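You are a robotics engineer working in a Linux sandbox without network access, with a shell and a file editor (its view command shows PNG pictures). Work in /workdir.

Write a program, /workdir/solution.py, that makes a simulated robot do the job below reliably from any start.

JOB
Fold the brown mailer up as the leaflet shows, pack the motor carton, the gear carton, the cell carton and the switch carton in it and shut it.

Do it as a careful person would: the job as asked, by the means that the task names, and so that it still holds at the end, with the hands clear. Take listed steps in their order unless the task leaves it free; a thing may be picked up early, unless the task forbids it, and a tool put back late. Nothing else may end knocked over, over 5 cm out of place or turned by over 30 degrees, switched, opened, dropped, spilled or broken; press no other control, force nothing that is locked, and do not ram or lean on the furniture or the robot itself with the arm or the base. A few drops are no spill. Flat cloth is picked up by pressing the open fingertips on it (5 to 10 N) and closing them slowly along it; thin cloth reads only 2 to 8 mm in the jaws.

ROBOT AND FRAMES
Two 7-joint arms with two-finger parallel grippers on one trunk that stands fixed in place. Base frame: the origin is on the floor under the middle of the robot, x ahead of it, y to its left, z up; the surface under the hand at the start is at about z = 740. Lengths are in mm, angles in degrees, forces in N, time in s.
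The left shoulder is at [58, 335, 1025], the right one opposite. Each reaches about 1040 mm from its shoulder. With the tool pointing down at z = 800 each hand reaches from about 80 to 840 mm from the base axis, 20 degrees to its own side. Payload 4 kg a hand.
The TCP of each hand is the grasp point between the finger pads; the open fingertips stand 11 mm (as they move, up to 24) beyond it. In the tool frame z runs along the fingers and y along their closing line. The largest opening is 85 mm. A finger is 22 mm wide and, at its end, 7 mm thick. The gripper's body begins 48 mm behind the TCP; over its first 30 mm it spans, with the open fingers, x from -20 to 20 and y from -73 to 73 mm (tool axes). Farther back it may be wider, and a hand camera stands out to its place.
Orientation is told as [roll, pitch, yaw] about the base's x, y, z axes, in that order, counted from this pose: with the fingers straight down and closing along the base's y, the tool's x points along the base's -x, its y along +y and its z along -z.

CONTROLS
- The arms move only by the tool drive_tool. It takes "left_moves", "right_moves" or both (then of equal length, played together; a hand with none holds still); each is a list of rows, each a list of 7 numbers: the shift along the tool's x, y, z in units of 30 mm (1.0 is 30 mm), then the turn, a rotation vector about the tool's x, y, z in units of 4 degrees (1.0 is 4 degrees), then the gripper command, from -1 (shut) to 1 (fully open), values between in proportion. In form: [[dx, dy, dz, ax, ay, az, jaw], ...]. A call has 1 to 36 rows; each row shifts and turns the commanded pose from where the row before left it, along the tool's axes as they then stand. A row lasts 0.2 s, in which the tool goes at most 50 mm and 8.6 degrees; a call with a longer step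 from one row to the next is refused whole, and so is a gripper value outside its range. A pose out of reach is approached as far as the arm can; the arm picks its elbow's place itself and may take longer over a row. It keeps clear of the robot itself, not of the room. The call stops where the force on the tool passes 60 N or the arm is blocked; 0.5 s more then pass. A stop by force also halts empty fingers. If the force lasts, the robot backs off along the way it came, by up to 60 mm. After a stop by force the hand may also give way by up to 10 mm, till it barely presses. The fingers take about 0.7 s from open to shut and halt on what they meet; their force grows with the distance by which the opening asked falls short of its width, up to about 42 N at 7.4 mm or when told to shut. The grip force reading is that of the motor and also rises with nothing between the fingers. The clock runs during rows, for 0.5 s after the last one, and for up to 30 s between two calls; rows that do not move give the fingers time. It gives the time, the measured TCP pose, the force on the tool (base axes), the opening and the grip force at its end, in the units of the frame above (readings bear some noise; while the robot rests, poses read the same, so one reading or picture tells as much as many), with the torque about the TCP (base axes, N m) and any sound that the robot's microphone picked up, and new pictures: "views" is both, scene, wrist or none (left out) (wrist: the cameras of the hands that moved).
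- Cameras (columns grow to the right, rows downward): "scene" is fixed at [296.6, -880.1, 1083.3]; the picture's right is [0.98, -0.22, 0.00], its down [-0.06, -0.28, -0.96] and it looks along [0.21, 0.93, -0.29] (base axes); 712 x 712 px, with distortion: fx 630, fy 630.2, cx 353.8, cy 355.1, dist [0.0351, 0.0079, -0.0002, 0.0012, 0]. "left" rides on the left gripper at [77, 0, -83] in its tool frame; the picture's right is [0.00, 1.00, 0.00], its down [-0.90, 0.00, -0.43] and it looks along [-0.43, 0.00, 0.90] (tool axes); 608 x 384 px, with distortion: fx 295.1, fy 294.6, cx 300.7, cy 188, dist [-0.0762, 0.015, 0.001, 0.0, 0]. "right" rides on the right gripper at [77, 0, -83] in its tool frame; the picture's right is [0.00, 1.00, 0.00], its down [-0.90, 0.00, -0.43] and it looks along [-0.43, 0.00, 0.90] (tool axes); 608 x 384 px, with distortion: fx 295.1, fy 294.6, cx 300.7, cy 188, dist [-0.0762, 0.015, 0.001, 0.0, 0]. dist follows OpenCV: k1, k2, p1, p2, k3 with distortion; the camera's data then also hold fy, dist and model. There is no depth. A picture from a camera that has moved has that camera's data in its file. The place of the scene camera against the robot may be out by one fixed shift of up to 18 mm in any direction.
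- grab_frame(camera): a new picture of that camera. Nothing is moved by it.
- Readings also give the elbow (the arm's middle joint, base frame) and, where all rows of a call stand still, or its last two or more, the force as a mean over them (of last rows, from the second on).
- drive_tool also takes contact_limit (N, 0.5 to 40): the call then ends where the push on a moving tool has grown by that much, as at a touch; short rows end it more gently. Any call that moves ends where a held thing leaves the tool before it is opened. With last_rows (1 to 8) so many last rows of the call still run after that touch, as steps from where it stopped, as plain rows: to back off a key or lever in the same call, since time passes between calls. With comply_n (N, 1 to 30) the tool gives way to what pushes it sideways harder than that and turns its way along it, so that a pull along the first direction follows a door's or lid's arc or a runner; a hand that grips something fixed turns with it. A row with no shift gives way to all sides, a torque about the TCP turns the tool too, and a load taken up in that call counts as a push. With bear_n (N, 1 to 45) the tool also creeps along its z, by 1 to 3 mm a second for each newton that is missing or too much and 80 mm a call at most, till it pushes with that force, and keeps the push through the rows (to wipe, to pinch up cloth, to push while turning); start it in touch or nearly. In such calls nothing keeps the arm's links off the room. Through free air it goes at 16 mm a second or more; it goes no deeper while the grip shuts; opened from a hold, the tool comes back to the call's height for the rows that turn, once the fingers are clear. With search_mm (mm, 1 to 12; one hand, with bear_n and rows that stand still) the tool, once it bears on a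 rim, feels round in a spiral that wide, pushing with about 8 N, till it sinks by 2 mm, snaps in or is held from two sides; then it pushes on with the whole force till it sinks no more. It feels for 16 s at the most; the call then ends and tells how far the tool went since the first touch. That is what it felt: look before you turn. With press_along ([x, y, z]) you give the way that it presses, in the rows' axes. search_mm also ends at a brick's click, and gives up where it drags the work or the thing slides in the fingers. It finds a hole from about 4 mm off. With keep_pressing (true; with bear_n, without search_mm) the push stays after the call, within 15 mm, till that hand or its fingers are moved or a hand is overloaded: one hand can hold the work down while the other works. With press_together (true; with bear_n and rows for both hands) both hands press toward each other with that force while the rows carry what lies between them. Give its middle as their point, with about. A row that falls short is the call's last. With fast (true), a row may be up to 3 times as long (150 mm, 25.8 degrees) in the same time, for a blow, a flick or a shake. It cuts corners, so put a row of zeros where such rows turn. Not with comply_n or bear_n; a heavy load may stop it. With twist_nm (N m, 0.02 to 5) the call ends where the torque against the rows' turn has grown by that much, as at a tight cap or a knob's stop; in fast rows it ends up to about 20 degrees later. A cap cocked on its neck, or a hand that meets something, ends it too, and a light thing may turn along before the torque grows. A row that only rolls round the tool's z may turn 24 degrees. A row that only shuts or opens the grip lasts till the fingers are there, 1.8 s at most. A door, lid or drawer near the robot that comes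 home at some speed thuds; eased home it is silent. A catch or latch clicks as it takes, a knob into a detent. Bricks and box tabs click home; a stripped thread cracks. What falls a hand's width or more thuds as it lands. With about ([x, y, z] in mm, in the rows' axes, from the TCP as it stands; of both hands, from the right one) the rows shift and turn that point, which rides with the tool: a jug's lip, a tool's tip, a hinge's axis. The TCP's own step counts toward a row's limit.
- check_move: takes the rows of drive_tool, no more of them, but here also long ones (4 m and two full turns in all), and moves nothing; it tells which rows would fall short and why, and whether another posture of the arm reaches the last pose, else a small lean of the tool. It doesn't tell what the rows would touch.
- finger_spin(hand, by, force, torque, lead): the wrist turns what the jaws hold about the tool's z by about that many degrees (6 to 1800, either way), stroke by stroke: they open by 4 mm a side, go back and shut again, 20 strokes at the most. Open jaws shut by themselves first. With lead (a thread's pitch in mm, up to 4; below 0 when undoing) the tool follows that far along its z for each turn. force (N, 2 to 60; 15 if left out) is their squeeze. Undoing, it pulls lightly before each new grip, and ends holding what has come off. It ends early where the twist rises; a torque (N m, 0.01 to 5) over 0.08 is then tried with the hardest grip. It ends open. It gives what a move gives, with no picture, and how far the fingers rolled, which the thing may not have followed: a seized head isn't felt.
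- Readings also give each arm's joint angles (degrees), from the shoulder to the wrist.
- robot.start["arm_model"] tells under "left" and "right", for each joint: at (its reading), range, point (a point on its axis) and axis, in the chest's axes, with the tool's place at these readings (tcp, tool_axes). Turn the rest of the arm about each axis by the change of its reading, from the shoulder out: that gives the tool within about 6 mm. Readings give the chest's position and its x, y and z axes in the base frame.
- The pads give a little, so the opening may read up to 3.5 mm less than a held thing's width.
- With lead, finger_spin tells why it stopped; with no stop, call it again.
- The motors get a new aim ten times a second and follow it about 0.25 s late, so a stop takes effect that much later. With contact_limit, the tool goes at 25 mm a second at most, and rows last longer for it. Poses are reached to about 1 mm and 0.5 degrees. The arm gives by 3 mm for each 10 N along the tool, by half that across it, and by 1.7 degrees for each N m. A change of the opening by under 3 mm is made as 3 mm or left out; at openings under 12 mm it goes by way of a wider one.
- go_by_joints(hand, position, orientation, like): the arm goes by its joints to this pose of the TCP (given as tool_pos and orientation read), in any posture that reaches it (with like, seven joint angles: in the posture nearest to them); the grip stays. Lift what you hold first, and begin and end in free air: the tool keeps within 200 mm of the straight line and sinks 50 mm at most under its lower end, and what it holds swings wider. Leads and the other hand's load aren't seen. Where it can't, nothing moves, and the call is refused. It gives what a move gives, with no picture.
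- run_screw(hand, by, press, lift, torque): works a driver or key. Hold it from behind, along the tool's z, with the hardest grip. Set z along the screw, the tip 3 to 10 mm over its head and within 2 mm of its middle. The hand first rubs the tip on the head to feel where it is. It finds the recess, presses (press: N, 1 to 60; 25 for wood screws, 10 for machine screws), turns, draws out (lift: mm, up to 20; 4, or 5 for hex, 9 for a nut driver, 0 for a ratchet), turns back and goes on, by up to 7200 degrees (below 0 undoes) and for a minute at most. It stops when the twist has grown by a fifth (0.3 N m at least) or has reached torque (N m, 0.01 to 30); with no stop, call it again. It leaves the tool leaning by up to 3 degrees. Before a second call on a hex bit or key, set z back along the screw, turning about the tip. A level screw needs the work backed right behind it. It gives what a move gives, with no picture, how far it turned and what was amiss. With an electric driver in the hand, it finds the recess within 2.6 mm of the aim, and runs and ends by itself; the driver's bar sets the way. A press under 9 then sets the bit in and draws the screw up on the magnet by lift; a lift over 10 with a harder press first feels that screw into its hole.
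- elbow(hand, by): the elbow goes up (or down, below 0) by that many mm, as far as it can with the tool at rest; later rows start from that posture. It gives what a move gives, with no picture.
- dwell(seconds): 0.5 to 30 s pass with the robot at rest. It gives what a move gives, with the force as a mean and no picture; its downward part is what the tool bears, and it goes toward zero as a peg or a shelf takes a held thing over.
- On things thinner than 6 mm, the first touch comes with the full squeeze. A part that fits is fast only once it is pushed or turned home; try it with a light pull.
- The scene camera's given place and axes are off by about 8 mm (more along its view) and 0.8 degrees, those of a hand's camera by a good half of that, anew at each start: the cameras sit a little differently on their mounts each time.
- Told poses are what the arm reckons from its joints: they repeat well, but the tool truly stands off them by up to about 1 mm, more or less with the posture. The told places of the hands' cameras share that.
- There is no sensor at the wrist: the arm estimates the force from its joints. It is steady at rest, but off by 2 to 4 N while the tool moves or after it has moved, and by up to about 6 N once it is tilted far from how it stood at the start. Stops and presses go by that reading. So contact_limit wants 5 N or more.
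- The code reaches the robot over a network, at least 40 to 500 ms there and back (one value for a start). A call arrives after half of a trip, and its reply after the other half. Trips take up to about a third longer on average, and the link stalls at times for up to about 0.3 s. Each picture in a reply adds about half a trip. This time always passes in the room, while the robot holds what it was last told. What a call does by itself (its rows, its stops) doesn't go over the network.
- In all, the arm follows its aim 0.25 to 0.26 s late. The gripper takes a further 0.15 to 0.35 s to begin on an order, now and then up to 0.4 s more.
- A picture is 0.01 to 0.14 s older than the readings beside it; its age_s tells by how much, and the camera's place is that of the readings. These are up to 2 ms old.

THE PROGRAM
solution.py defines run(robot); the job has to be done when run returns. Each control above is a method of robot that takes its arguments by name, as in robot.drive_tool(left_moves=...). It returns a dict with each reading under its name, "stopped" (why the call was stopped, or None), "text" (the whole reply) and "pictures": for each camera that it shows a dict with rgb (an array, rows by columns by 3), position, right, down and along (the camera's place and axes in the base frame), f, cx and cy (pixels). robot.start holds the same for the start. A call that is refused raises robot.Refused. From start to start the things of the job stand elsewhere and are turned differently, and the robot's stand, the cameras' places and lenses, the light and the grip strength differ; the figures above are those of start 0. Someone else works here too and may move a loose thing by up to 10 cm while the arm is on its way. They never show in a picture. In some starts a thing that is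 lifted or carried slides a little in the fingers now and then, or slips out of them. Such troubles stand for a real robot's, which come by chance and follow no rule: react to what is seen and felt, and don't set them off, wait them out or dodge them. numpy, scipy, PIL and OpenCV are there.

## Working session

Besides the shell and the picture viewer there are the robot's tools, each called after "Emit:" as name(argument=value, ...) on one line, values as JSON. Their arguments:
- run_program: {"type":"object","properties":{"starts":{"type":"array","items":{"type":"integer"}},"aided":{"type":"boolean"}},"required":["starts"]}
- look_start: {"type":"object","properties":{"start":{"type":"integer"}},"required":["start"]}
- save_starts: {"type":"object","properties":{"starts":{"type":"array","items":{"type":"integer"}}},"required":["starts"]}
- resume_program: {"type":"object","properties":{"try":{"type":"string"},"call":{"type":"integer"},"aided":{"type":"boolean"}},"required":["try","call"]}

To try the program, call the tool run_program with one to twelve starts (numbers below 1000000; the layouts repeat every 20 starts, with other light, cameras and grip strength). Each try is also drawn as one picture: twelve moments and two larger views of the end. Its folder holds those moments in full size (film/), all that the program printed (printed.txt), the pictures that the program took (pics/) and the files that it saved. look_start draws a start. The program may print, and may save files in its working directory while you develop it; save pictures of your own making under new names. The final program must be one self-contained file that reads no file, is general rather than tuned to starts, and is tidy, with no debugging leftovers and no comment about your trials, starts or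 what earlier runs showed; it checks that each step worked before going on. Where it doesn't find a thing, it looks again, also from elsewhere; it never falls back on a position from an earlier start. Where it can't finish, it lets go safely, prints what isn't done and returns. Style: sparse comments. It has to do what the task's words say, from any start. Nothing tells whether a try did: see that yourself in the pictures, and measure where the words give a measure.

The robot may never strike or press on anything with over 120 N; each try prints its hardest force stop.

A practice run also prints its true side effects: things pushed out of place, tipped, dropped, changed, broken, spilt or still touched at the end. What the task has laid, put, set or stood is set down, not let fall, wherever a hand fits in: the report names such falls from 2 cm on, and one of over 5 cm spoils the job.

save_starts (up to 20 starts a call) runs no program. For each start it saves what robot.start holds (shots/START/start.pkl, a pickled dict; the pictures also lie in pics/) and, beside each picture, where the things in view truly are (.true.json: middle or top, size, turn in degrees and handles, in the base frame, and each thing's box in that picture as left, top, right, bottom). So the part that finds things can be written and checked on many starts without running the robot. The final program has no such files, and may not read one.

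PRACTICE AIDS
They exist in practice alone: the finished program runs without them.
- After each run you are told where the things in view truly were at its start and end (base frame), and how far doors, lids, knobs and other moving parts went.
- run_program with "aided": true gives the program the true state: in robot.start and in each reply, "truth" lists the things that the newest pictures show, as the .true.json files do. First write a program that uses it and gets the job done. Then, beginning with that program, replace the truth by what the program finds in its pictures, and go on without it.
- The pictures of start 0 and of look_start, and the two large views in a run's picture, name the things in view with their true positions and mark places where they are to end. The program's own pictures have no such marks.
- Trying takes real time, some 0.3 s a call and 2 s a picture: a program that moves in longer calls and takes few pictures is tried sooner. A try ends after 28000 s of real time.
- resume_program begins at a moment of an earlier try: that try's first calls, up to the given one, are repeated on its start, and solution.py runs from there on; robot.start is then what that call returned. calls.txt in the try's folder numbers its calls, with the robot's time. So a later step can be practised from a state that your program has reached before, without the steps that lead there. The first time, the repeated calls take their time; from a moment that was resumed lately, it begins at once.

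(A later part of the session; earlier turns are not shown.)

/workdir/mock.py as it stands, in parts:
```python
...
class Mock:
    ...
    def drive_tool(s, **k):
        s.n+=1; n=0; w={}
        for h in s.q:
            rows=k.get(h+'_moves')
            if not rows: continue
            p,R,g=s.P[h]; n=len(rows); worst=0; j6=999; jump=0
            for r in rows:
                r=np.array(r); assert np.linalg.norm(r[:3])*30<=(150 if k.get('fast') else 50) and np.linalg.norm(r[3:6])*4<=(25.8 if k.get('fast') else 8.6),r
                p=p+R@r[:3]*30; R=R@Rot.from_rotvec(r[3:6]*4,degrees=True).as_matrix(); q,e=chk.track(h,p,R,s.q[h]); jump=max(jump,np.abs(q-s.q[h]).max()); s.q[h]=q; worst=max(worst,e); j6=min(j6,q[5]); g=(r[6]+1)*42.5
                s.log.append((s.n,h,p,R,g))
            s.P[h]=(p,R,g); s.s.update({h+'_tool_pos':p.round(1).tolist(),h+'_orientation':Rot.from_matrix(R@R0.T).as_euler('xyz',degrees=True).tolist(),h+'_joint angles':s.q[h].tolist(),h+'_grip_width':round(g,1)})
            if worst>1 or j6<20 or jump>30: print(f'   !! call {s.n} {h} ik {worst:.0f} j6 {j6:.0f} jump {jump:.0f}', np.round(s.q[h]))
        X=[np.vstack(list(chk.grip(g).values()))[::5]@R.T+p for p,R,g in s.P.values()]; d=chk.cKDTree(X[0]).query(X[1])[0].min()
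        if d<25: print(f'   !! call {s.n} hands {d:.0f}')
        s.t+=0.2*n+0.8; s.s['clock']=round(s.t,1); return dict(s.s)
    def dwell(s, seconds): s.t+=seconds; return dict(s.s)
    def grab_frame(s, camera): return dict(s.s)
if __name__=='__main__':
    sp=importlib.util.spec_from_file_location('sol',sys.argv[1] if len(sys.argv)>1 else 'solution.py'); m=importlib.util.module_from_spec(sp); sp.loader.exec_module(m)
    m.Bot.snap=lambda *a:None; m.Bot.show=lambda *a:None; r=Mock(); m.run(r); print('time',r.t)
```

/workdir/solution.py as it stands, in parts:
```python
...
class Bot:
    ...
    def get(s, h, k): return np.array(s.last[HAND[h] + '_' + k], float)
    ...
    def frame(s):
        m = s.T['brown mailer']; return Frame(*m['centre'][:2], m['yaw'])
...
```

View /workdir/w/m.png

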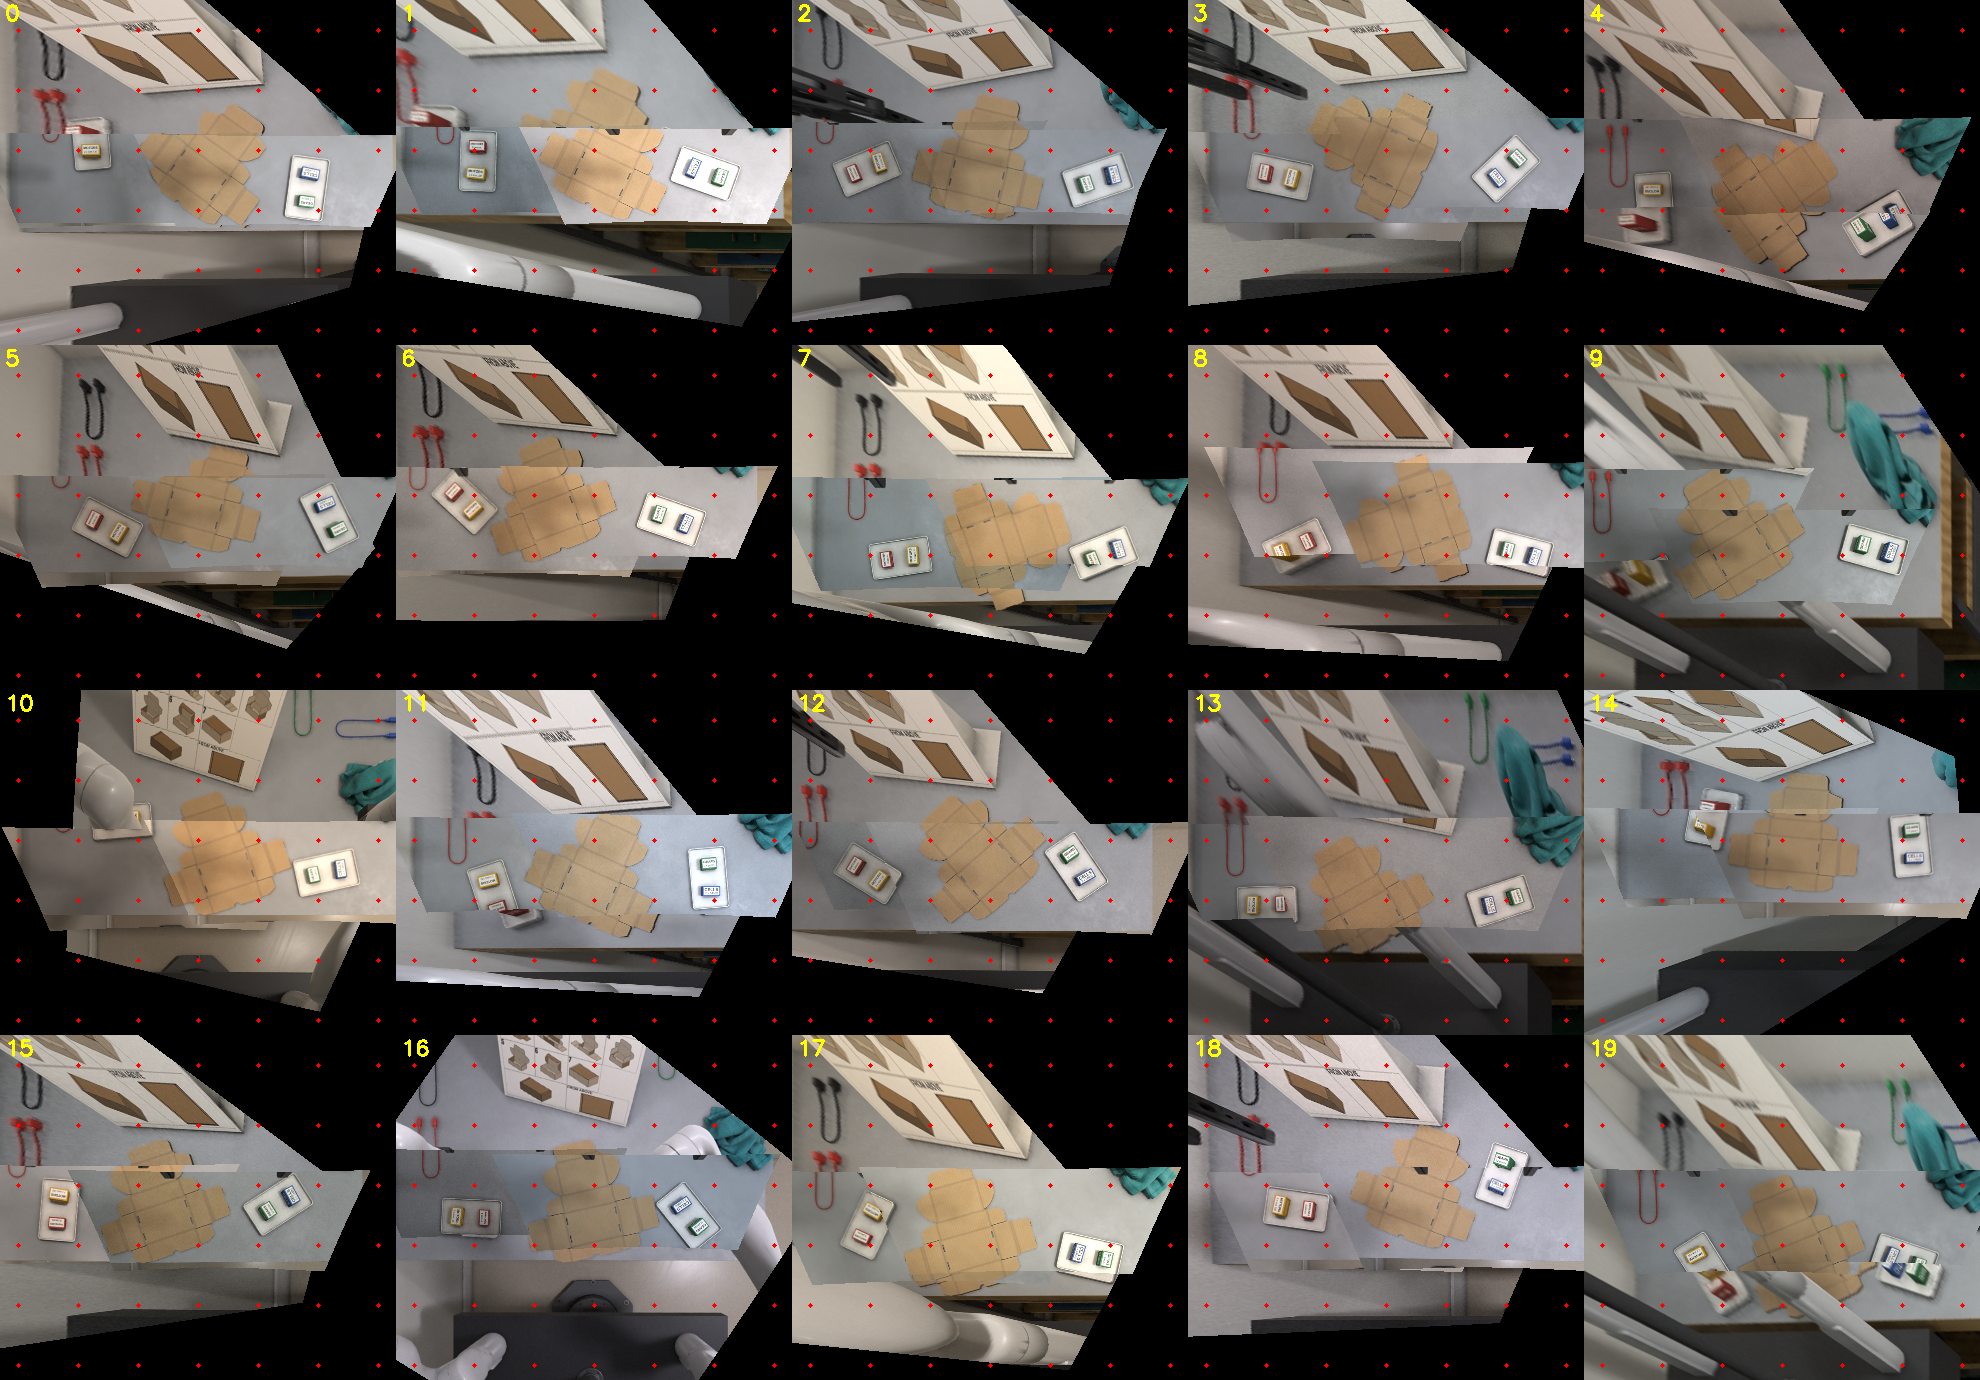

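```bash
cd /workdir
cat > core.py <<'E'
import re

import cv2
import numpy as np
from scipy.optimize import least_squares
from scipy.spatial.transform import Rotation as Rot

HAND = {1: 'right', -1: 'left'}
DOWN = np.diag([-1.0, 1.0, -1.0])
WAIT = [(None, None, None)]


class Failed(Exception):
    pass


def A(*v):
    return np.array(v, float)


def rx(a):
    return Rot.from_euler('x', a, degrees=True).as_matrix()


def ry(a):
    return Rot.from_euler('y', a, degrees=True).as_matrix()


def rz(a):
    return Rot.from_euler('z', a, degrees=True).as_matrix()


def cs(a):
    return np.cos(np.radians(a)), np.sin(np.radians(a))


def axes(z, x):
    z = A(*z) / np.linalg.norm(z)
    x = A(*x) - z * (A(*x) @ z)
    x /= np.linalg.norm(x)
    return np.c_[x, np.cross(z, x), z]


def tip_length(w):
    return np.sqrt(57.5 ** 2 - (w / 2 - 5.7) ** 2) - 33


def tip(p, R, w=0, side=None):
    """Pose that puts the middle of the fingertips, or the pad's end on the given side, at p."""
    q = A(*p) - tip_length(w) * R[:, 2]
    if side is not None:
        q -= R[:, 1] * np.sign(R[:, 1] @ A(*side)) * w / 2
    return q, R, w


def shifted(pose, *d, w=None):
    return pose[0] + A(*d), pose[1], pose[2] if w is None else w


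def backed(pose, d, w=None):
    return shifted(pose, *(-d * pose[1][:, 2]), w=w)


def turned(pose, R, about):
    return A(*about) + R @ (pose[0] - A(*about)), R @ pose[1], pose[2]


class Frame:
    """A frame on the table. Called with poses in it, it gives them in the base frame."""

    def __init__(self, x, y, yaw, z=740):
        self.o, self.yaw, self.M = A(x, y, z), yaw, rz(yaw)

    def __call__(self, *way):
        return [(self.o + self.M @ p, self.M @ R, w) for p, R, w in way]

    def point(self, *p):
        return self.o + self.M @ A(*p)

    def local(self, p):
        return (np.asarray(p) - self.o) @ self.M


class Bot:
    """Drives the hands (1 right, -1 left) through poses (place, axes, opening)."""

    def __init__(self, robot):
        self.robot, self.last, self.pose = robot, robot.start, {}
        for h in HAND:
            self.pose[h] = None, None, 0 if self.width(h) < 13 else min(self.width(h), 85)
        self.sync(HAND)

    def read(self, h, name):
        return np.array(self.last[f'{HAND[h]}_{name}'], float)

    def width(self, h):
        return float(self.read(h, 'grip_width'))

    def sync(self, hands):
        for h in hands:
            R = Rot.from_euler('xyz', self.read(h, 'orientation'), degrees=True).as_matrix() @ DOWN
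            self.pose[h] = self.read(h, 'tool_pos'), R, self.pose[h][2]

    def steps(self, ways, v, turn):
        now, out = {h: self.pose[h] for h in ways}, []
        for k in range(max(map(len, ways.values()))):
            to = {h: tuple(b if a is None else a for a, b in zip(way[min(k, len(way) - 1)], now[h]))
                  for h, way in ways.items()}
            rv = {h: Rot.from_matrix(now[h][1].T @ to[h][1]).as_rotvec() for h in ways}
            n = int(np.ceil(max(max(np.linalg.norm(to[h][0] - now[h][0]) / v,
                                    np.degrees(np.linalg.norm(rv[h])) / turn, 1e-3) for h in ways)))
            for t in np.arange(1, n + 1) / n:
                out.append({h: (now[h][0] + t * (to[h][0] - now[h][0]),
                                now[h][1] @ Rot.from_rotvec(t * rv[h]).as_matrix(),
                                now[h][2] + t * (to[h][2] - now[h][2])) for h in ways})
            now = to
        return out

    def send(self, steps, **options):
        rows = {HAND[h] + '_moves': [] for h in steps[0]}
        for step in steps:
            for h, (p, R, w) in step.items():
                q, Q, _ = self.pose[h]
                turn = Rot.from_matrix(Q.T @ R).as_rotvec(degrees=True)
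                rows[HAND[h] + '_moves'].append(np.r_[Q.T @ (p - q) / 30, turn / 4, np.clip(w / 42.5 - 1, -1, 1)].tolist())
                self.pose[h] = p, R, w
        self.last = self.robot.drive_tool(**rows, **options)
        return self.last['stopped']

    def go(self, h, way=None, v=45, turn=8.5, **options):
        """Follows one hand's way, or a dict of ways. False if a force or a touch ended it."""
        ways = h if way is None else {h: way}
        todo, stops = self.steps(ways, v, turn), 0
        while todo:
            why = self.send(todo[:36], **options)
            if not why:
                todo = todo[36:]
                continue
            self.sync(HAND)
            row, stops = re.search(r'row (\d+)', why), stops + 1
            if stops > 4 or not row or not re.search('left the tool|blocked', why):
                return False
            todo = todo[min(int(row.group(1)), len(todo)) - 1:]
            todo = self.steps({h: [step[h] for step in todo] for h in ways}, v * 1.05, 8.55)
        if 'bear_n' in options:
            self.sync(ways)
        return True

    def by(self, h, *d, w=None):
        return [shifted(self.pose[h], *d, w=w)]

    def wait(self, seconds):
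        self.last = self.robot.dwell(seconds=seconds)
E
cat > dev.py <<'E'


import json
from PIL import Image
np.set_printoptions(precision=1, suppress=True, linewidth=200)
T = {}
def note(r):
    t = r.get('truth')
    for x in (t['things'] if isinstance(t, dict) else t or []): T[x['name'].replace('brown mailer ', '')] = x
def state(tag=''):
    m = T.get('brown mailer')
    if m: print('  ', tag, m['centre'], m.get('yaw'), m.get('tilt'), ' '.join('%s=%.0f' % (''.join(w[0] for w in k.split()), v['now']) for k, v in sorted(T.items()) if abs(v.get('now', 0)) >= 2))
def show(b, h, tag=''):
    print(tag, HAND[h][0], 't', b.last['clock'], 'at', b.read(h, 'tool_pos'), 'err', b.read(h, 'tool_pos') - b.pose[h][0], 'F', b.read(h, 'ft_force'), 'w', b.width(h), 'q', b.read(h, 'joint angles').round().astype(int))
def save(P, name, truth=None):
    Image.fromarray(P['rgb']).save(name + '.png')
    json.dump({k: (v.tolist() if hasattr(v, 'tolist') else v) for k, v in P.items() if k != 'rgb'} | {'truth': truth}, open(name + '.json', 'w'))
def snap(b, cam, name):
    cam = HAND.get(cam, cam); r = b.robot.grab_frame(camera=cam); note(r); save(r['pictures'][cam], name, r.get('truth')); state(name)
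def true_frame():
    m = T['brown mailer']; return Frame(*m['centre'][:2], m['yaw'])
_send = Bot.send
def _noisy(b, steps, **k):
    why = _send(b, steps, **k)
    heard = [l for l in b.last['text'].split('\n') if 'sound' in l or 'click' in l or 'heard' in l]
    if heard: print('SOUND', b.last['clock'], heard)
    if why: print('STOP', b.last['clock'], why[:90])
    return why
Bot.send = _noisy
E
cat > st.py <<'E'


GRIP_U = 58
HINGE = A(0, 56.5, 1.4)


def ray(a):
    return A(0, -cs(a)[0], cs(a)[1])


def wall_tool(h, phi, lean=15):
    """Fingers along a front wall that stands at phi, camera to the middle."""
    return rx(90 - phi) @ ry(h * lean) @ axes((0, 0, -1), (-h, 0, 0))


def side_tool(h, tilt, ahead=0):
    """Camera to the front, wrist leaning to the hand's own side and swung to the front."""
    return rz(-h * ahead) @ ry(h * tilt) @ axes((0, 0, -1), (0, -1, 0))


def on_front(h, phi, w=0):
    return tip(A(h * GRIP_U, -56.5, 1.4) + 26 * ray(phi), wall_tool(h, phi), w)


def on_arc(h, a, phi, sink=0, w=0):
    """Holding the front wall while the floor stands at a about the back crease."""
    return shifted(on_front(h, phi, w), *(A(0, 113, 0) + (113 - sink) * ray(a)))


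def presser(g):
    return tip((55 * g, 95, 9), ry(25 * g) @ rx(-15) @ axes((0, 0, -1), (-g, 0, 0)))


def press(b, F, g):
    P = presser(g)
    b.go(g, F(shifted(P, 0, 0, 40), P))
    b.go(g, WAIT * 3, bear_n=22, press_along=(-P[1][2]).tolist(), keep_pressing=True)


def lift_front(b, F, h, push=5):
    R = wall_tool(h, 86, 0)
    edge = lambda a, r, z=0: tip(HINGE + A(h * GRIP_U, 0, z) + r * ray(a), R, 85, (0, -1, 0))
    b.go({h: [(F(edge(0, 178, 120))[0][0], rz(-90 * h) @ DOWN, 85)] + F(edge(0, 178, 30)),
          -h: [(F.point(-90 * h, 110, 150), rz(90 * h) @ DOWN, 0)] + F(shifted(presser(-h), 0, 0, 40))})
    press(b, F, -h); show(b, -h)
    b.go(h, F(edge(0, 178, 5), edge(0, 178, -2.3)) + WAIT, v=12); show(b, h, 'table')
    b.go(h, F(edge(0, 170 - push, -2.3)) + WAIT + F(*[edge(a, 170 - push, -1) for a in (2, 6, 12, 20, 30, 40, 50, 60, 70)]), v=31); show(b, h, 'lifted'); snap(b, 'scene', 'a1')
    P = on_arc(h, 35, 55, w=85)
    b.go(h, F(edge(70, 190), edge(55, 210), backed(P, 55))); snap(b, 'scene', 'a2')
    b.go(h, F(P) + F(on_arc(h, 35, 55)) + WAIT, v=20); show(b, h, 'pinch'); snap(b, h, 'a3')


def carry(b, F, G, h):
    b.go(-h, b.by(-h, 0, 0, 30) + F(shifted(presser(-h), -60 * h, 0, 150)))
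    P, pivot = on_arc(h, 35, 55), A(0, 110, 0)
    way = []
    for t in np.linspace(0, 1, 7):
        yaw = F.yaw + t * (G.yaw - F.yaw)
        o = (1 - t) * F.point(*pivot) + t * G.point(*pivot) - rz(yaw) @ pivot
        way.append(Frame(o[0], o[1], yaw))
    b.go({h: [E(shifted(P, 0, 0, 40))[0] for E in way] + G(P), -h: [E(shifted(presser(-h), -60 * h, 0, 150))[0] for E in way]}, v=30, turn=6); show(b, h, 'carried'); snap(b, 'scene', 'a4')


def back_crease(b, F, G, h, top=158):
    press(b, F, -h)
    arc = lambda *rows: F(*[on_arc(h, *row) for row in rows])
    b.go(h, arc((48, 60), (60, 68), (70, 76, 1), (78, 86, 2), (86, 95, 3))); show(b, h)
    b.go(-h, F(shifted(presser(-h), 0, 10, 20), shifted(presser(-h), -230 * h, -30, 170)))
    b.go(h, arc((95, 98, 3), (105, 101, 3), (115, 104, 2), (125, 108), (135, 112), (145, 115), (top, 118))); show(b, h, 'top'); snap(b, 'scene', 'a5')
    b.wait(6); show(b, h); snap(b, 'scene', 'a6')
    b.go(h, arc((145, 115), (130, 108), (115, 100, -2), (100, 90, -6), (85, 72, -8), (70, 65, -6))
         + G(shifted(on_front(h, 65), 0, -14, 70), shifted(on_front(h, 75), 0, 0, 20), on_front(h, 90), on_front(h, 103))); show(b, h)
    b.wait(3)
    b.go(h, G(on_front(h, 90))); show(b, h); snap(b, 'scene', 'a7')
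E
cat > m1.py <<'E'


def run(robot):
    b = Bot(robot); note(robot.start); F = true_frame(); state()
    h = 1 if F.yaw > -100 else -1
    x = F.point(0, 80, 0)[0]; y = F.point(0, 40, 0)[1]
    G = Frame(min(400, x - 80), y, -90); E = Frame(x - 130 if x > 530 else G.o[0], y, -90)
    print(h, G.o, E.o)
    lift_front(b, F, h); carry(b, F, G, h); back_crease(b, G, E, h)
E
cat > mk.sh <<'E'
#!/bin/sh
cd /workdir && cat core.py dev.py $( [ -f vis.py ] && echo vis.py ) st.py "$@" > solution.py
E
chmod +x mk.sh && ./mk.sh m1.py && python - <<'E'
import re
s=open('mock.py').read()
s=s[:s.index("if __name__")]+'''if __name__=='__main__':
    import json
    for n in map(int,sys.argv[1:] or [14]):
        sp=importlib.util.spec_from_file_location('sol','solution.py'); m=importlib.util.module_from_spec(sp); sp.loader.exec_module(m)
        m.snap=m.show=m.state=lambda *a:None; r=Mock(n); r.start['truth']=list(pickle.load(open('w/lay.pkl','rb'))[n].values()); print('start',n); m.run(r); print('time',round(r.t))
'''
open('mock.py','w').write(s)
E
time python mock.py 14 7 8 13 3 4 9 19
```

```text
start 14
1 [400.  -36.5 740. ] [507.7 -36.5 740. ]
   !! call 6 right ik 0 j6 9 jump 63 [ 24.  23. -15. 135. 132.  21. -75.]
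   !! call 9 right ik 26 j6 20 jump 51 [  6.  57. -84. 145. 103.  82. -62.]
   !! call 12 right ik 1 j6 57 jump 23 [-23.  64. -90.  99.  55.  73.  16.]
time 44
start 7
-1 [374.7 -24.  740. ] [374.7 -24.  740. ]
   !! call 1 right ik 0 j6 -15 jump 10 [  5.  33. -26. 139.  -6. -15.   3.]
   !! call 2 right ik 0 j6 -25 jump 9 [  7.  41. -24. 140.  -5. -25.   5.]
   !! call 3 right ik 0 j6 -25 jump 0 [  7.  41. -24. 140.  -6. -25.   5.]
   !! call 8 right ik 0 j6 -18 jump 23 [-30.   9. -62. 139. -12.   9.   3.]
   !! call 9 left ik 14 j6 -78 jump 60 [ 23.  51. -72. 145. -74. -78. 105.]
   !! call 9 right ik 0 j6 9 jump 8 [-28.  53. -66.  88.  20.  68.  58.]
   !! call 12 left ik 0 j6 -97 jump 22 [  -9.   84. -114.   99. -104.  -97.  175.]
   !! call 14 left ik 83 j6 -116 jump 18 [  -1.  103. -132.   70.  -88. -114.  175.]
   !! call 15 left ik 71 j6 -117 jump 18 [ -12.   83.  -92.  114. -106.  -72.  167.]
   !! call 16 left ik 0 j6 -69 jump 9 [ -8.  76. -89. 126. -93. -68. 151.]
time 47
start 8
1 [ 400.  -107.2  740. ] [ 400.  -107.2  740. ]
   !! call 1 left ik 0 j6 12 jump 10 [ 84.  44.  39. 111. -28.  12. -48.]
   !! call 2 left ik 0 j6 6 jump 6 [ 80.  48.  33. 111. -30.   6. -48.]
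   !! call 3 left ik 0 j6 6 jump 0 [ 80.  48.  33. 111. -30.   6. -48.]
   !! call 8 left ik 0 j6 11 jump 8 [105.  36.  59. 107. -21.  31. -58.]
   !! call 9 left ik 0 j6 14 jump 10 [  9.  43. -20.  77. -16.  67.  76.]
   !! call 9 right ik 60 j6 -63 jump 56 [-15.  47. -85. 145. -80. -63. 132.]
   !! call 12 right ik 33 j6 -116 jump 31 [ -18.   96. -133.  105. -100. -116.  175.]
   !! call 14 right ik 110 j6 -116 jump 5 [ -14.  103. -130.   75.  -91. -116.  175.]
   !! call 15 right ik 101 j6 -116 jump 35 [ -28.  102. -111.  120. -103.  -99.  175.]
   !! call 16 right ik 0 j6 -81 jump 18 [-32.  81. -95. 133. -97. -73. 168.]
time 50
start 13
1 [332.   63.4 740. ] [332.   63.4 740. ]
   !! call 1 left ik 0 j6 20 jump 9 [-28.  45. -48. 124.   9.  20.  47.]
   !! call 2 left ik 0 j6 13 jump 6 [-25.  50. -43. 124.  11.  13.  48.]
   !! call 3 left ik 0 j6 13 jump 0 [-25.  50. -43. 124.  11.  13.  48.]
   !! call 4 right ik 0 j6 16 jump 2 [ 45.  38.  -8. 124.  24.  16.  45.]
   !! call 5 right ik 0 j6 18 jump 6 [ 32.  31. -20.  94.  14.  54.  62.]
   !! call 6 right ik 26 j6 -39 jump 86 [-15.  39. -81. 145. -68. -39. 149.]
   !! call 7 right ik 24 j6 -62 jump 10 [ -7.  57. -82. 145. -62. -58. 148.]
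   !! call 8 left ik 0 j6 18 jump 9 [-52.  32. -67. 122.   1.  40.  53.]
   !! call 9 right ik 14 j6 -76 jump 12 [ 37.  48. -66. 141. -80. -76. 100.]
   !! call 12 right ik 0 j6 -84 jump 20 [  -6.   75. -103.  102. -110.  -84.  170.]
   !! call 14 right ik 61 j6 -116 jump 14 [   4.  104. -134.   72.  -88. -115.  175.]
   !! call 15 right ik 48 j6 -117 jump 15 [  -4.   81.  -90.  117. -105.  -67.  158.]
   !! call 16 right ik 0 j6 -66 jump 9 [  2.  73. -86. 127. -92. -66. 140.]
time 44
start 3
1 [400.   10.3 740. ] [471.8  10.3 740. ]
   !! call 1 left ik 0 j6 11 jump 8 [  1.  41. -21. 110. -31.  11.  44.]
   !! call 2 left ik 0 j6 4 jump 6 [ -2.  48. -24. 110. -31.   4.  47.]
   !! call 3 left ik 0 j6 4 jump 0 [ -2.  48. -24. 110. -31.   4.  47.]
   !! call 8 left ik 0 j6 9 jump 7 [ -0.  22. -18. 115. -30.  25.  39.]
   !! call 9 right ik 2 j6 -80 jump 48 [ 14.  55. -76. 145. -72. -80. 111.]
   !! call 12 right ik 4 j6 -115 jump 21 [  -3.   96. -130.   96.  -93. -115.  175.]
   !! call 14 right ik 97 j6 -116 jump 5 [  -2.  102. -131.   69.  -88. -113.  175.]
   !! call 15 right ik 85 j6 -116 jump 25 [  -5.  109. -125.  100.  -88. -111.  175.]
   !! call 16 right ik 0 j6 -101 jump 10 [ -12.   94. -105.  112.  -89.  -91.  170.]
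time 46
start 4
-1 [389.   43.6 740. ] [389.   43.6 740. ]
   !! call 1 left ik 145 j6 75 jump 14 [  70.   82.  100.  121.  -82.   95. -164.]
   !! call 1 right ik 0 j6 -0 jump 10 [  1.  39. -33. 124. -19.  -0.  34.]
   !! call 2 right ik 0 j6 -7 jump 7 [  2.  46. -33. 125. -18.  -7.  36.]
   !! call 3 right ik 0 j6 -7 jump 0 [  2.  46. -33. 125. -18.  -7.  36.]
   !! call 5 left ik 33 j6 81 jump 15 [  67.   81.  118.   98.  -84.  115. -175.]
   !! call 6 left ik 36 j6 87 jump 20 [  40.   47.   74.  127.  -77.   89. -135.]
   !! call 8 right ik 0 j6 -2 jump 8 [-12.  17. -42. 128. -23.  19.  34.]
   !! call 9 left ik 51 j6 5 jump 107 [  95.   25.   51.  145. -168.   13. -150.]
   !! call 9 right ik 0 j6 19 jump 5 [-11.  46. -44.  83.   2.  65.  68.]
   !! call 12 left ik 20 j6 -53 jump 45 [ -19.   42.  -61.  102. -153.  -53. -140.]
   !! call 14 left ik 0 j6 -96 jump 9 [  -6.   77.  -68.   47. -143.  -96. -131.]
   !! call 15 left ik 31 j6 -92 jump 51 [ -12.   48.  -50.  118. -151.  -34. -145.]
   !! call 16 left ik 0 j6 -24 jump 11 [   1.   36.  -36.  131. -146.  -13. -153.]
time 46
start 9
1 [400.  150.6 740. ] [400.  150.6 740. ]
   !! call 6 right ik 0 j6 -13 jump 17 [ 22.  26. -25. 132.  -6. -13.  91.]
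   !! call 7 right ik 0 j6 -18 jump 3 [ 26.  33. -21. 129.  -7. -17.  92.]
   !! call 9 right ik 0 j6 -13 jump 22 [ 98.  36.  35. 125. -73.  -8.  96.]
   !! call 12 right ik 0 j6 14 jump 22 [ 67.  47.  53.  82. -55.  73.  85.]
   !! call 14 right ik 7 j6 78 jump 57 [  28.   84.   86.    2. -114.  111.   53.]
time 44
start 19
1 [350.2 -48.  740. ] [350.2 -48.  740. ]
   !! call 2 left ik 0 j6 19 jump 5 [ -2.  50. -34. 111. -10.  19.  60.]
   !! call 3 left ik 0 j6 19 jump 0 [ -2.  50. -34. 111. -10.  19.  60.]
   !! call 4 right ik 0 j6 15 jump 4 [ 22.  37. -22. 136.  71.  15.   3.]
   !! call 5 right ik 0 j6 17 jump 7 [ -4.  33. -55. 106.  35.  55.  47.]
   !! call 6 right ik 61 j6 11 jump 53 [-51.  29. -86. 145.  95.  15.   0.]
   !! call 7 right ik 60 j6 29 jump 14 [-34.  51. -86. 145. 107.  43. -15.]
   !! call 9 right ik 52 j6 23 jump 11 [ 18.  53. -84. 145.  92.  83. -73.]
   !! call 12 right ik 25 j6 56 jump 21 [-26.  62. -93. 108.  55.  70.  10.]
   !! call 15 right ik 33 j6 28 jump 29 [-23.  74. -84. 125.  68.  59.  -7.]
time 44
real	0m9.754s
user	0m9.708s
sys	0m0.092s
```

```bash
cd /workdir && python - <<'E'
s=open('st.py').read()
s=s.replace("def wall_tool(h, phi, lean=15):","def wall_tool(h, phi, lean=0):")
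a=s.index("def presser"); 
s=s[:a]+'''def presser(g, out=25, back=15):
    return tip((55 * g, 95, 9), ry(out * g) @ rx(-back) @ axes((0, 0, -1), (-g, 0, 0)))


def press(b, F, g, P):
    b.go(g, F(shifted(P, 0, 0, 40), P))
    b.go(g, WAIT * 3, bear_n=22, press_along=(-P[1][2]).tolist(), keep_pressing=True)


def lift_front(b, F, h, push=5):
    R, B = wall_tool(h, 86), shifted(presser(-h, 0, 8), -15 * h, 5, 0)
    edge = lambda a, r, z=0: tip(HINGE + A(h * GRIP_U, 0, z) + r * ray(a), R, 85, (0, -1, 0))
    b.go({h: [(F(edge(0, 178, 120))[0][0], rz(-90 * h) @ DOWN, 85)] + F(edge(0, 178, 30)),
          -h: [(F.point(-90 * h, 110, 150), rz(90 * h) @ DOWN, 0)] + F(shifted(B, 0, 0, 40))})
    press(b, F, -h, B); show(b, -h)
    b.go(h, F(edge(0, 178, 5), edge(0, 178, -2.3)) + WAIT, v=12); show(b, h, 'table')
    b.go(h, F(edge(0, 170 - push, -2.3)) + WAIT + F(*[edge(a, 170 - push, -1) for a in (2, 6, 12, 20, 30, 40, 50, 60)]), v=31); show(b, h, 'lifted'); snap(b, 'scene', 'a1')
    P = on_arc(h, 33, 72, w=85)
    b.go(h, F(edge(60, 190), backed(P, 60))); snap(b, 'scene', 'a2')
    b.go(h, F(P) + F(on_arc(h, 33, 72)) + WAIT, v=20); show(b, h, 'pinch'); snap(b, h, 'a3')


def carry(b, F, G, h):
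    b.go(-h, b.by(-h, 0, 0, 30) + b.by(-h, 0, 0, 100) + [(A(450, 330 * -h, 1000), rz(90 * h) @ DOWN, 0)])
    P, pivot = on_arc(h, 33, 72), A(0, 110, 0)
    way = []
    for t in np.linspace(0, 1, 7):
        yaw = F.yaw + t * (G.yaw - F.yaw)
        o = (1 - t) * F.point(*pivot) + t * G.point(*pivot) - rz(yaw) @ pivot
        way.append(Frame(o[0], o[1], yaw))
    b.go(h, [E(shifted(P, 0, 0, 40))[0] for E in way] + G(P), v=30, turn=6); show(b, h, 'carried'); snap(b, 'scene', 'a4')


def back_crease(b, F, G, h, top=158):
    B = presser(-h, 20, 15)
    b.go(-h, F(shifted(B, -60 * h, 0, 150)))
    press(b, F, -h, B); show(b, -h)
    arc = lambda *rows: F(*[on_arc(h, *row) for row in rows])
    b.go(h, arc((48, 74), (60, 76), (70, 80, 1), (78, 87, 2), (86, 95, 3))); show(b, h)
    b.go(-h, F(shifted(B, 0, 10, 20), shifted(B, -130 * h, 0, 150)) + [(A(450, 330 * -h, 1000), rz(90 * h) @ DOWN, 0)])
    b.go(h, arc((95, 98, 3), (105, 102, 3), (115, 107, 2), (125, 112), (135, 118), (145, 123), (top, 130))); show(b, h, 'top'); snap(b, 'scene', 'a5')
    b.wait(6); show(b, h); snap(b, 'scene', 'a6')
    b.go(h, arc((145, 122), (130, 112), (115, 100, -2), (100, 90, -6), (85, 78, -8), (70, 72, -8))
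         + G(shifted(on_front(h, 72), 0, -14, 70), shifted(on_front(h, 78), 0, 0, 20), on_front(h, 90), on_front(h, 103))); show(b, h)
    b.wait(3)
    b.go(h, G(on_front(h, 90))); show(b, h); snap(b, 'scene', 'a7')
'''
open('st.py','w').write(s)
E
cat > m1.py <<'E'


def run(robot):
    b = Bot(robot); note(robot.start); F = true_frame(); state()
    h = 1 if F.yaw > -130 else -1
    x, y, _ = F.point(0, 60, 0); yaw = -90 - 40 * h
    o = A(np.clip(x - 20, 400, 520), y, 0) - rz(yaw) @ A(0, 45, 0)
    G = Frame(o[0], o[1], yaw); E = Frame(max(x - 80, 440), y, -90)
    print(h, G.o, E.o)
    lift_front(b, F, h); carry(b, F, G, h); back_crease(b, G, E, h)
E
./mk.sh m1.py; sed -i 's/j6<20/j6<12/' mock.py; python mock.py 0 1 2 3 4 5 6 7 8 9 10 11 12 13 14 15 16 17 18 19 | grep -v time
```

```text
start 0
1 [485.5 -10.3 740. ] [492.5 -39.3 740. ]
   !! call 8 left ik 46 j6 95 jump 48 [  62.   68.  117.    2. -116.  102.   30.]
   !! call 10 left ik 34 j6 104 jump 48 [ 22.  74.  36.   2. -51. 117. 105.]
   !! call 11 left ik 21 j6 111 jump 57 [  28.   87.  107.    2. -123.  111.  103.]
   !! call 12 left ik 7 j6 111 jump 0 [  28.   87.  107.    2. -123.  111.  103.]
   !! call 14 left ik 46 j6 102 jump 7 [  62.   68.  117.    2. -116.  102.   30.]
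start 1
1 [485.5 -23.4 740. ] [501.4 -52.4 740. ]
   !! call 8 left ik 46 j6 96 jump 70 [  62.   68.  117.    2. -116.  102.   30.]
   !! call 10 left ik 34 j6 105 jump 31 [ 24.  74.  76.   2. -92. 117. 104.]
   !! call 11 left ik 24 j6 110 jump 34 [  29.   87.  109.    2. -125.  110.  102.]
   !! call 12 left ik 10 j6 110 jump 0 [  29.   87.  109.    2. -125.  110.  102.]
   !! call 14 left ik 46 j6 102 jump 7 [  62.   68.  117.    2. -116.  102.   30.]
start 2
1 [485.5  59.4 740. ] [485.5  30.5 740. ]
   !! call 8 left ik 46 j6 77 jump 83 [  62.   68.  117.    2. -116.  102.   30.]
   !! call 10 left ik 33 j6 105 jump 60 [ 16.  73. -18.   7.   3. 117. 110.]
   !! call 11 left ik 7 j6 99 jump 15 [ 18.  79. -19.  23.   4.  99. 108.]
   !! call 14 left ik 46 j6 100 jump 37 [  60.   70. -125.    2.  125.  100.   28.]
start 3
1 [485.5  57.3 740. ] [513.4  28.4 740. ]
   !! call 8 left ik 46 j6 51 jump 66 [  62.   68.  117.    2. -116.  102.   30.]
   !! call 10 left ik 33 j6 105 jump 56 [ 16.  73. -18.   7.   3. 117. 110.]
   !! call 11 left ik 8 j6 99 jump 17 [ 18.  79. -19.  22.   4.  99. 107.]
   !! call 14 left ik 46 j6 100 jump 39 [  60.   70. -125.    2.  125.  100.   28.]
start 4
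-1 [402.8  -1.5 740. ] [440.   27.5 740. ]
   !! call 1 left ik 145 j6 75 jump 14 [  70.   82.  100.  121.  -82.   95. -164.]
   !! call 5 left ik 22 j6 81 jump 15 [  67.   83.  118.  101.  -82.  115. -175.]
   !! call 6 left ik 16 j6 96 jump 13 [  70.   65.  108.  124.  -76.   96. -158.]
   !! call 8 right ik 46 j6 40 jump 82 [  62.   68.  116.    2. -115.  102.   30.]
   !! call 8 hands 20
   !! call 9 left ik 293 j6 85 jump 19 [  73.   93.  162.  145.  -48.  117. -175.]
   !! call 10 right ik 30 j6 106 jump 18 [ 36.  65.  52.  34. -55. 115. 121.]
   !! call 13 left ik 288 j6 117 jump 15 [  57.   89.  145.  129.  -56.  117. -175.]
   !! call 14 right ik 46 j6 95 jump 57 [  62.   68.  117.    2. -116.  102.   30.]
   !! call 15 left ik 381 j6 117 jump 12 [  37.   97.  126.   82.  -77.  117. -175.]
   !! call 16 left ik 385 j6 -53 jump 138 [   7.   49.  -38.  100. -155.  -53. -145.]
   !! call 17 left ik 0 j6 -45 jump 9 [  17.   39.  -29.  113. -149.  -36. -156.]
start 5
1 [485.5  20.4 740. ] [527.2  -8.5 740. ]
   !! call 8 left ik 46 j6 89 jump 65 [  62.   68.  117.    2. -116.  102.   30.]
   !! call 10 left ik 33 j6 105 jump 42 [ 19.  75. -32.   3.  16. 117. 106.]
   !! call 11 left ik 15 j6 112 jump 30 [ 25.  87.  48.   2. -63. 112. 106.]
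   !! call 14 left ik 46 j6 102 jump 47 [  62.   68.  117.    2. -116.  102.   30.]
start 6
1 [485.5 188.4 740. ] [500.  159.5 740. ]
   !! call 8 left ik 46 j6 61 jump 65 [  62.   68.  117.    2. -116.  102.   30.]
   !! call 10 left ik 31 j6 105 jump 48 [  5.  69. -11.  16.   1. 117. 121.]
   !! call 14 left ik 46 j6 94 jump 76 [  62.   68.  117.    2. -116.  102.   30.]
start 7
-1 [394.1 -72.  740. ] [440.  -43.1 740. ]
   !! call 8 right ik 46 j6 30 jump 63 [  62.   68.  114.    2. -113.  102.   30.]
   !! call 10 right ik 28 j6 106 jump 29 [ 35.  60.  50.  49. -47. 109. 133.]
   !! call 14 right ik 46 j6 88 jump 52 [  62.   68.  117.    2. -116.  102.   30.]
start 8
1 [451.  -59.3 740. ] [440.  -88.3 740. ]
   !! call 8 left ik 46 j6 40 jump 56 [  62.   68.  117.    2. -116.  102.   30.]
   !! call 10 left ik 33 j6 105 jump 52 [ 26.  74.  26.   2. -43. 117. 100.]
   !! call 11 left ik 15 j6 110 jump 66 [  33.   87.  104.    2. -122.  110.   98.]
   !! call 12 left ik 3 j6 110 jump 0 [  33.   87.  104.    2. -122.  110.   98.]
   !! call 14 left ik 46 j6 102 jump 33 [  62.   68.  117.    2. -116.  102.   30.]
start 9
1 [420.  189.8 740. ] [440.  160.9 740. ]
   !! call 8 left ik 46 j6 50 jump 79 [ 61.  67.  80.   2. -80. 101.  31.]
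   !! call 10 left ik 29 j6 106 jump 37 [ 22.  58.  41.  49. -36. 107. 141.]
   !! call 14 left ik 46 j6 84 jump 68 [  62.   68.  117.    2. -116.  102.   30.]
start 10
1 [485.5 -50.5 740. ] [468.1 -79.5 740. ]
   !! call 1 right ik 155 j6 -40 jump 163 [ -10.   45.  -48.  117. -123.  -40. -148.]
   !! call 4 right ik 0 j6 -37 jump 3 [  -1.   45.  -34.  118. -125.  -29. -145.]
   !! call 5 right ik 0 j6 -61 jump 6 [ -10.   42.  -53.   92. -141.  -61. -126.]
   !! call 6 right ik 0 j6 -64 jump 16 [ -18.   25.  -54.  123. -131.  -33. -142.]
   !! call 7 right ik 0 j6 -30 jump 6 [  -2.   27.  -33.  124. -129.  -22. -144.]
   !! call 8 left ik 46 j6 68 jump 82 [  62.   68.  117.    2. -116.  102.   30.]
   !! call 9 right ik 15 j6 -47 jump 9 [  68.   33.   27.  108. -175.  -41. -175.]
   !! call 10 left ik 38 j6 104 jump 8 [  26.   75.  110.    2. -127.  116.  101.]
   !! call 11 left ik 30 j6 108 jump 3 [  31.   87.  110.    2. -127.  108.  100.]
   !! call 12 left ik 18 j6 108 jump 0 [  31.   87.  110.    2. -127.  108.  100.]
   !! call 13 right ik 2 j6 -60 jump 18 [   8.   34.  -22.   91. -171.  -60. -162.]
   !! call 14 left ik 50 j6 102 jump 8 [  62.   68.  117.    2. -116.  102.   30.]
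   !! call 15 right ik 0 j6 -101 jump 13 [ -15.   79.  -59.   40. -155. -101. -149.]
   !! call 16 right ik 0 j6 -92 jump 26 [   1.   48.  -36.   99. -155.  -54. -138.]
   !! call 17 right ik 0 j6 -45 jump 9 [   7.   39.  -31.  114. -147.  -36. -150.]
start 11
1 [434.3  22.5 740. ] [440.   -6.4 740. ]
   !! call 8 left ik 46 j6 71 jump 77 [  62.   68.  117.    2. -116.  102.   30.]
   !! call 10 left ik 32 j6 105 jump 21 [ 26.  68.  33.  19. -43. 117. 114.]
   !! call 14 left ik 46 j6 97 jump 58 [  62.   68.  117.    2. -116.  102.   30.]
start 12
1 [485.5  73.3 740. ] [468.3  44.4 740. ]
   !! call 8 left ik 46 j6 52 jump 79 [  62.   68.  117.    2. -116.  102.   30.]
   !! call 10 left ik 32 j6 105 jump 60 [ 15.  73. -17.   8.   2. 117. 111.]
   !! call 11 left ik 5 j6 97 jump 11 [ 17.  77. -17.  27.   2.  97. 109.]
   !! call 14 left ik 46 j6 102 jump 81 [  62.   68.  117.    2. -116.  102.   30.]
start 13
1 [365.5 102.  740. ] [440.   73.1 740. ]
   !! call 8 left ik 46 j6 40 jump 80 [  62.   68.  109.    2. -108.  102.   30.]
   !! call 10 left ik 28 j6 104 jump 19 [ 36.  54.  49.  61. -41. 104. 139.]
   !! call 14 left ik 46 j6 82 jump 78 [  62.   68.  117.    2. -116.  102.   30.]
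start 14
1 [485.5  -9.3 740. ] [537.8 -38.2 740. ]
   !! call 8 left ik 46 j6 92 jump 68 [  62.   68.  117.    2. -116.  102.   30.]
   !! call 10 left ik 34 j6 105 jump 47 [ 22.  74.  33.   2. -49. 117. 105.]
   !! call 11 left ik 21 j6 111 jump 55 [  28.   87.  107.    2. -123.  111.  103.]
   !! call 12 left ik 7 j6 111 jump 0 [  28.   87.  107.    2. -123.  111.  103.]
   !! call 14 left ik 46 j6 102 jump 7 [  62.   68.  117.    2. -116.  102.   30.]
start 15
1 [485.5 161.5 740. ] [468.1 132.5 740. ]
   !! call 8 left ik 290 j6 64 jump 9 [175. -61.  92.  79.  65.  64.  -1.]
   !! call 10 left ik 252 j6 66 jump 11 [175. -74.  99.  26.  59. 117. 105.]
   !! call 11 left ik 9 j6 102 jump 5 [174. -85. 102.  43.  59. 102.  95.]
   !! call 14 left ik 290 j6 64 jump 11 [175. -61.  92.  79.  65.  64.  -1.]
start 16
1 [480.   47.4 740. ] [454.5  18.5 740. ]
   !! call 8 left ik 46 j6 64 jump 75 [  62.   68.  117.    2. -116.  102.   30.]
   !! call 10 left ik 33 j6 105 jump 57 [ 17.  73. -18.   7.   3. 117. 109.]
   !! call 11 left ik 7 j6 99 jump 13 [ 19.  79. -19.  24.   4.  99. 106.]
   !! call 14 left ik 46 j6 100 jump 30 [  60.   70. -125.    2.  125.  100.   28.]
start 17
1 [390.2 106.5 740. ] [440.   77.5 740. ]
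   !! call 8 left ik 46 j6 48 jump 84 [  62.   68.  117.    2. -116.  102.   30.]
   !! call 10 left ik 28 j6 106 jump 30 [ 33.  57.  47.  54. -42. 107. 137.]
   !! call 14 left ik 46 j6 85 jump 59 [  62.   68.  117.    2. -116.  102.   30.]
start 18
1 [485.5 -69.6 740. ] [506.7 -98.5 740. ]
   !! call 1 left ik 7 j6 76 jump 50 [ 33.  81.  61.   2. -62. 104.  78.]
   !! call 2 left ik 7 j6 102 jump 47 [  34.   85.  112.    2. -113.  102.   77.]
   !! call 3 left ik 5 j6 102 jump 0 [  34.   85.  112.    2. -114.  102.   77.]
   !! call 8 left ik 46 j6 102 jump 5 [  62.   68.  117.    2. -116.  102.   30.]
   !! call 10 left ik 43 j6 104 jump 9 [  27.   75.  110.    2. -127.  115.   99.]
   !! call 11 left ik 35 j6 107 jump 3 [  32.   87.  110.    2. -128.  107.   99.]
   !! call 12 left ik 23 j6 107 jump 0 [  32.   87.  110.    2. -128.  107.   99.]
   !! call 14 left ik 54 j6 102 jump 8 [  62.   68.  117.    2. -116.  102.   30.]
start 19
1 [365.5 -11.6 740. ] [440.  -40.5 740. ]
   !! call 8 left ik 46 j6 47 jump 83 [  62.   68.  116.    2. -115.  102.   30.]
   !! call 10 left ik 30 j6 106 jump 23 [ 43.  61.  55.  47. -54. 111. 125.]
   !! call 14 left ik 46 j6 90 jump 45 [  62.   68.  117.    2. -116.  102.   30.]
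```

```bash
cd /workdir && sed -i 's/330 \* -h/330 * h/g' st.py && sed -i 's/np.clip(x - 20, 400, 520)/np.clip(x - 20, 400, 460)/; s/yaw = -90 - 40 \* h/yaw = -90 - 30 * h/; /print(h, G.o/d' m1.py && python - <<'E'
s=open('mock.py').read()
s=s.replace("print(f'   !! call {s.n} {h} ik {worst:.0f} j6 {j6:.0f} jump {jump:.0f}', np.round(s.q[h]))","print(f'[{s.n}{h[0]}',*([f'ik{worst:.0f}']*(worst>1)+[f'j6={j6:.0f}']*(j6<12)+[f'jump{jump:.0f}']*(jump>30)),end='] ')")
s=s.replace("worst=max(worst,e)","worst=float(max(worst,e))").replace("j6=min(j6,q[5])","j6=float(min(j6,q[5]))").replace("jump=max(jump,np.abs(q-s.q[h]).max())","jump=float(max(jump,np.abs(q-s.q[h]).max()))")
s=s.replace("print(f'   !! call {s.n} hands {d:.0f}')","print(f'[{s.n} hands {d:.0f}]',end=' ')").replace("print('start',n)","print('start',n,end=' ')")
open('mock.py','w').write(s)
E
./mk.sh m1.py; python mock.py 0 1 2 3 4 5 6 7 8 9 10 11 12 13 14 15 16 17 18 19 | cut -c1-220
```

```text
start 0 [8l ik2 jump32] time 49
start 1 [8l ik2 jump31] time 48
start 2 time 47
start 3 time 51
start 4 [1l ik145] [5l ik22] [6l ik16] [9l ik264] [13l ik329] [15l ik373] [16l ik373 j6=-53 jump138] [17l j6=-45] time 50
start 5 time 47
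start 6 time 47
start 7 time 51
start 8 time 55
start 9 time 47
start 10 [1r ik155 j6=-40 jump163] [4r j6=-37] [5r j6=-61] [6r j6=-64] [7r j6=-30] [9r j6=-40] [13r j6=-56] [15r j6=-101] [16r j6=-92 jump36] [17r j6=-45] time 50
start 11 time 47
start 12 time 48
start 13 time 48
start 14 [8l jump31] time 48
start 15 time 47
start 16 time 48
start 17 time 47
start 18 [1l ik7 jump50] [2l ik7 jump47] [3l ik5] [8l ik13] time 49
start 19 time 49
```

```bash
cd /workdir && python -c "
import pickle
for i in (4,10,14,7):
    s=pickle.load(open(f'shots/{i}/start.pkl','rb')); print(i,s['left_tool_pos'],s['left_joint angles'],s['right_tool_pos'],s['right_joint angles'])
print(s['arm_model']['left']['range'])"
```

```text
4 [536.9, 325.5, 995.5] [30.7, 30.1, 48.9, 84.8, -23.0, 75.4, -159.9] [522.4, -146.5, 1017.7] [-0.2, 31.9, -37.7, 75.1, 19.2, 79.3, 143.2]
10 [440.2, 131.6, 1040.6] [6.4, 19.8, -29.7, 86.2, 10.0, 76.6, 143.1] [462.6, -349.3, 1044.6] [48.5, 25.4, 76.3, 92.8, -24.9, 81.6, -149.6]
14 [516.8, 168.2, 1025.3] [-1.5, 29.1, -34.7, 77.1, 16.4, 78.7, 147.0] [483.6, -247.8, 1051.9] [-31.7, 34.3, -74.2, 83.4, 32.9, 86.7, 138.5]
7 [430.5, 162.3, 1082.1] [-4.0, 16.9, -38.6, 83.8, 10.5, 83.0, 145.3] [493.8, -229.0, 983.0] [-23.4, 33.4, -59.0, 90.0, 29.7, 73.4, 139.9]
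[[-175.0, 175.0], [-126.0, 126.0], [-175.0, 175.0], [2.0, 145.0], [-175.0, 175.0], [-117.0, 117.0], [-175.0, 175.0]]
```

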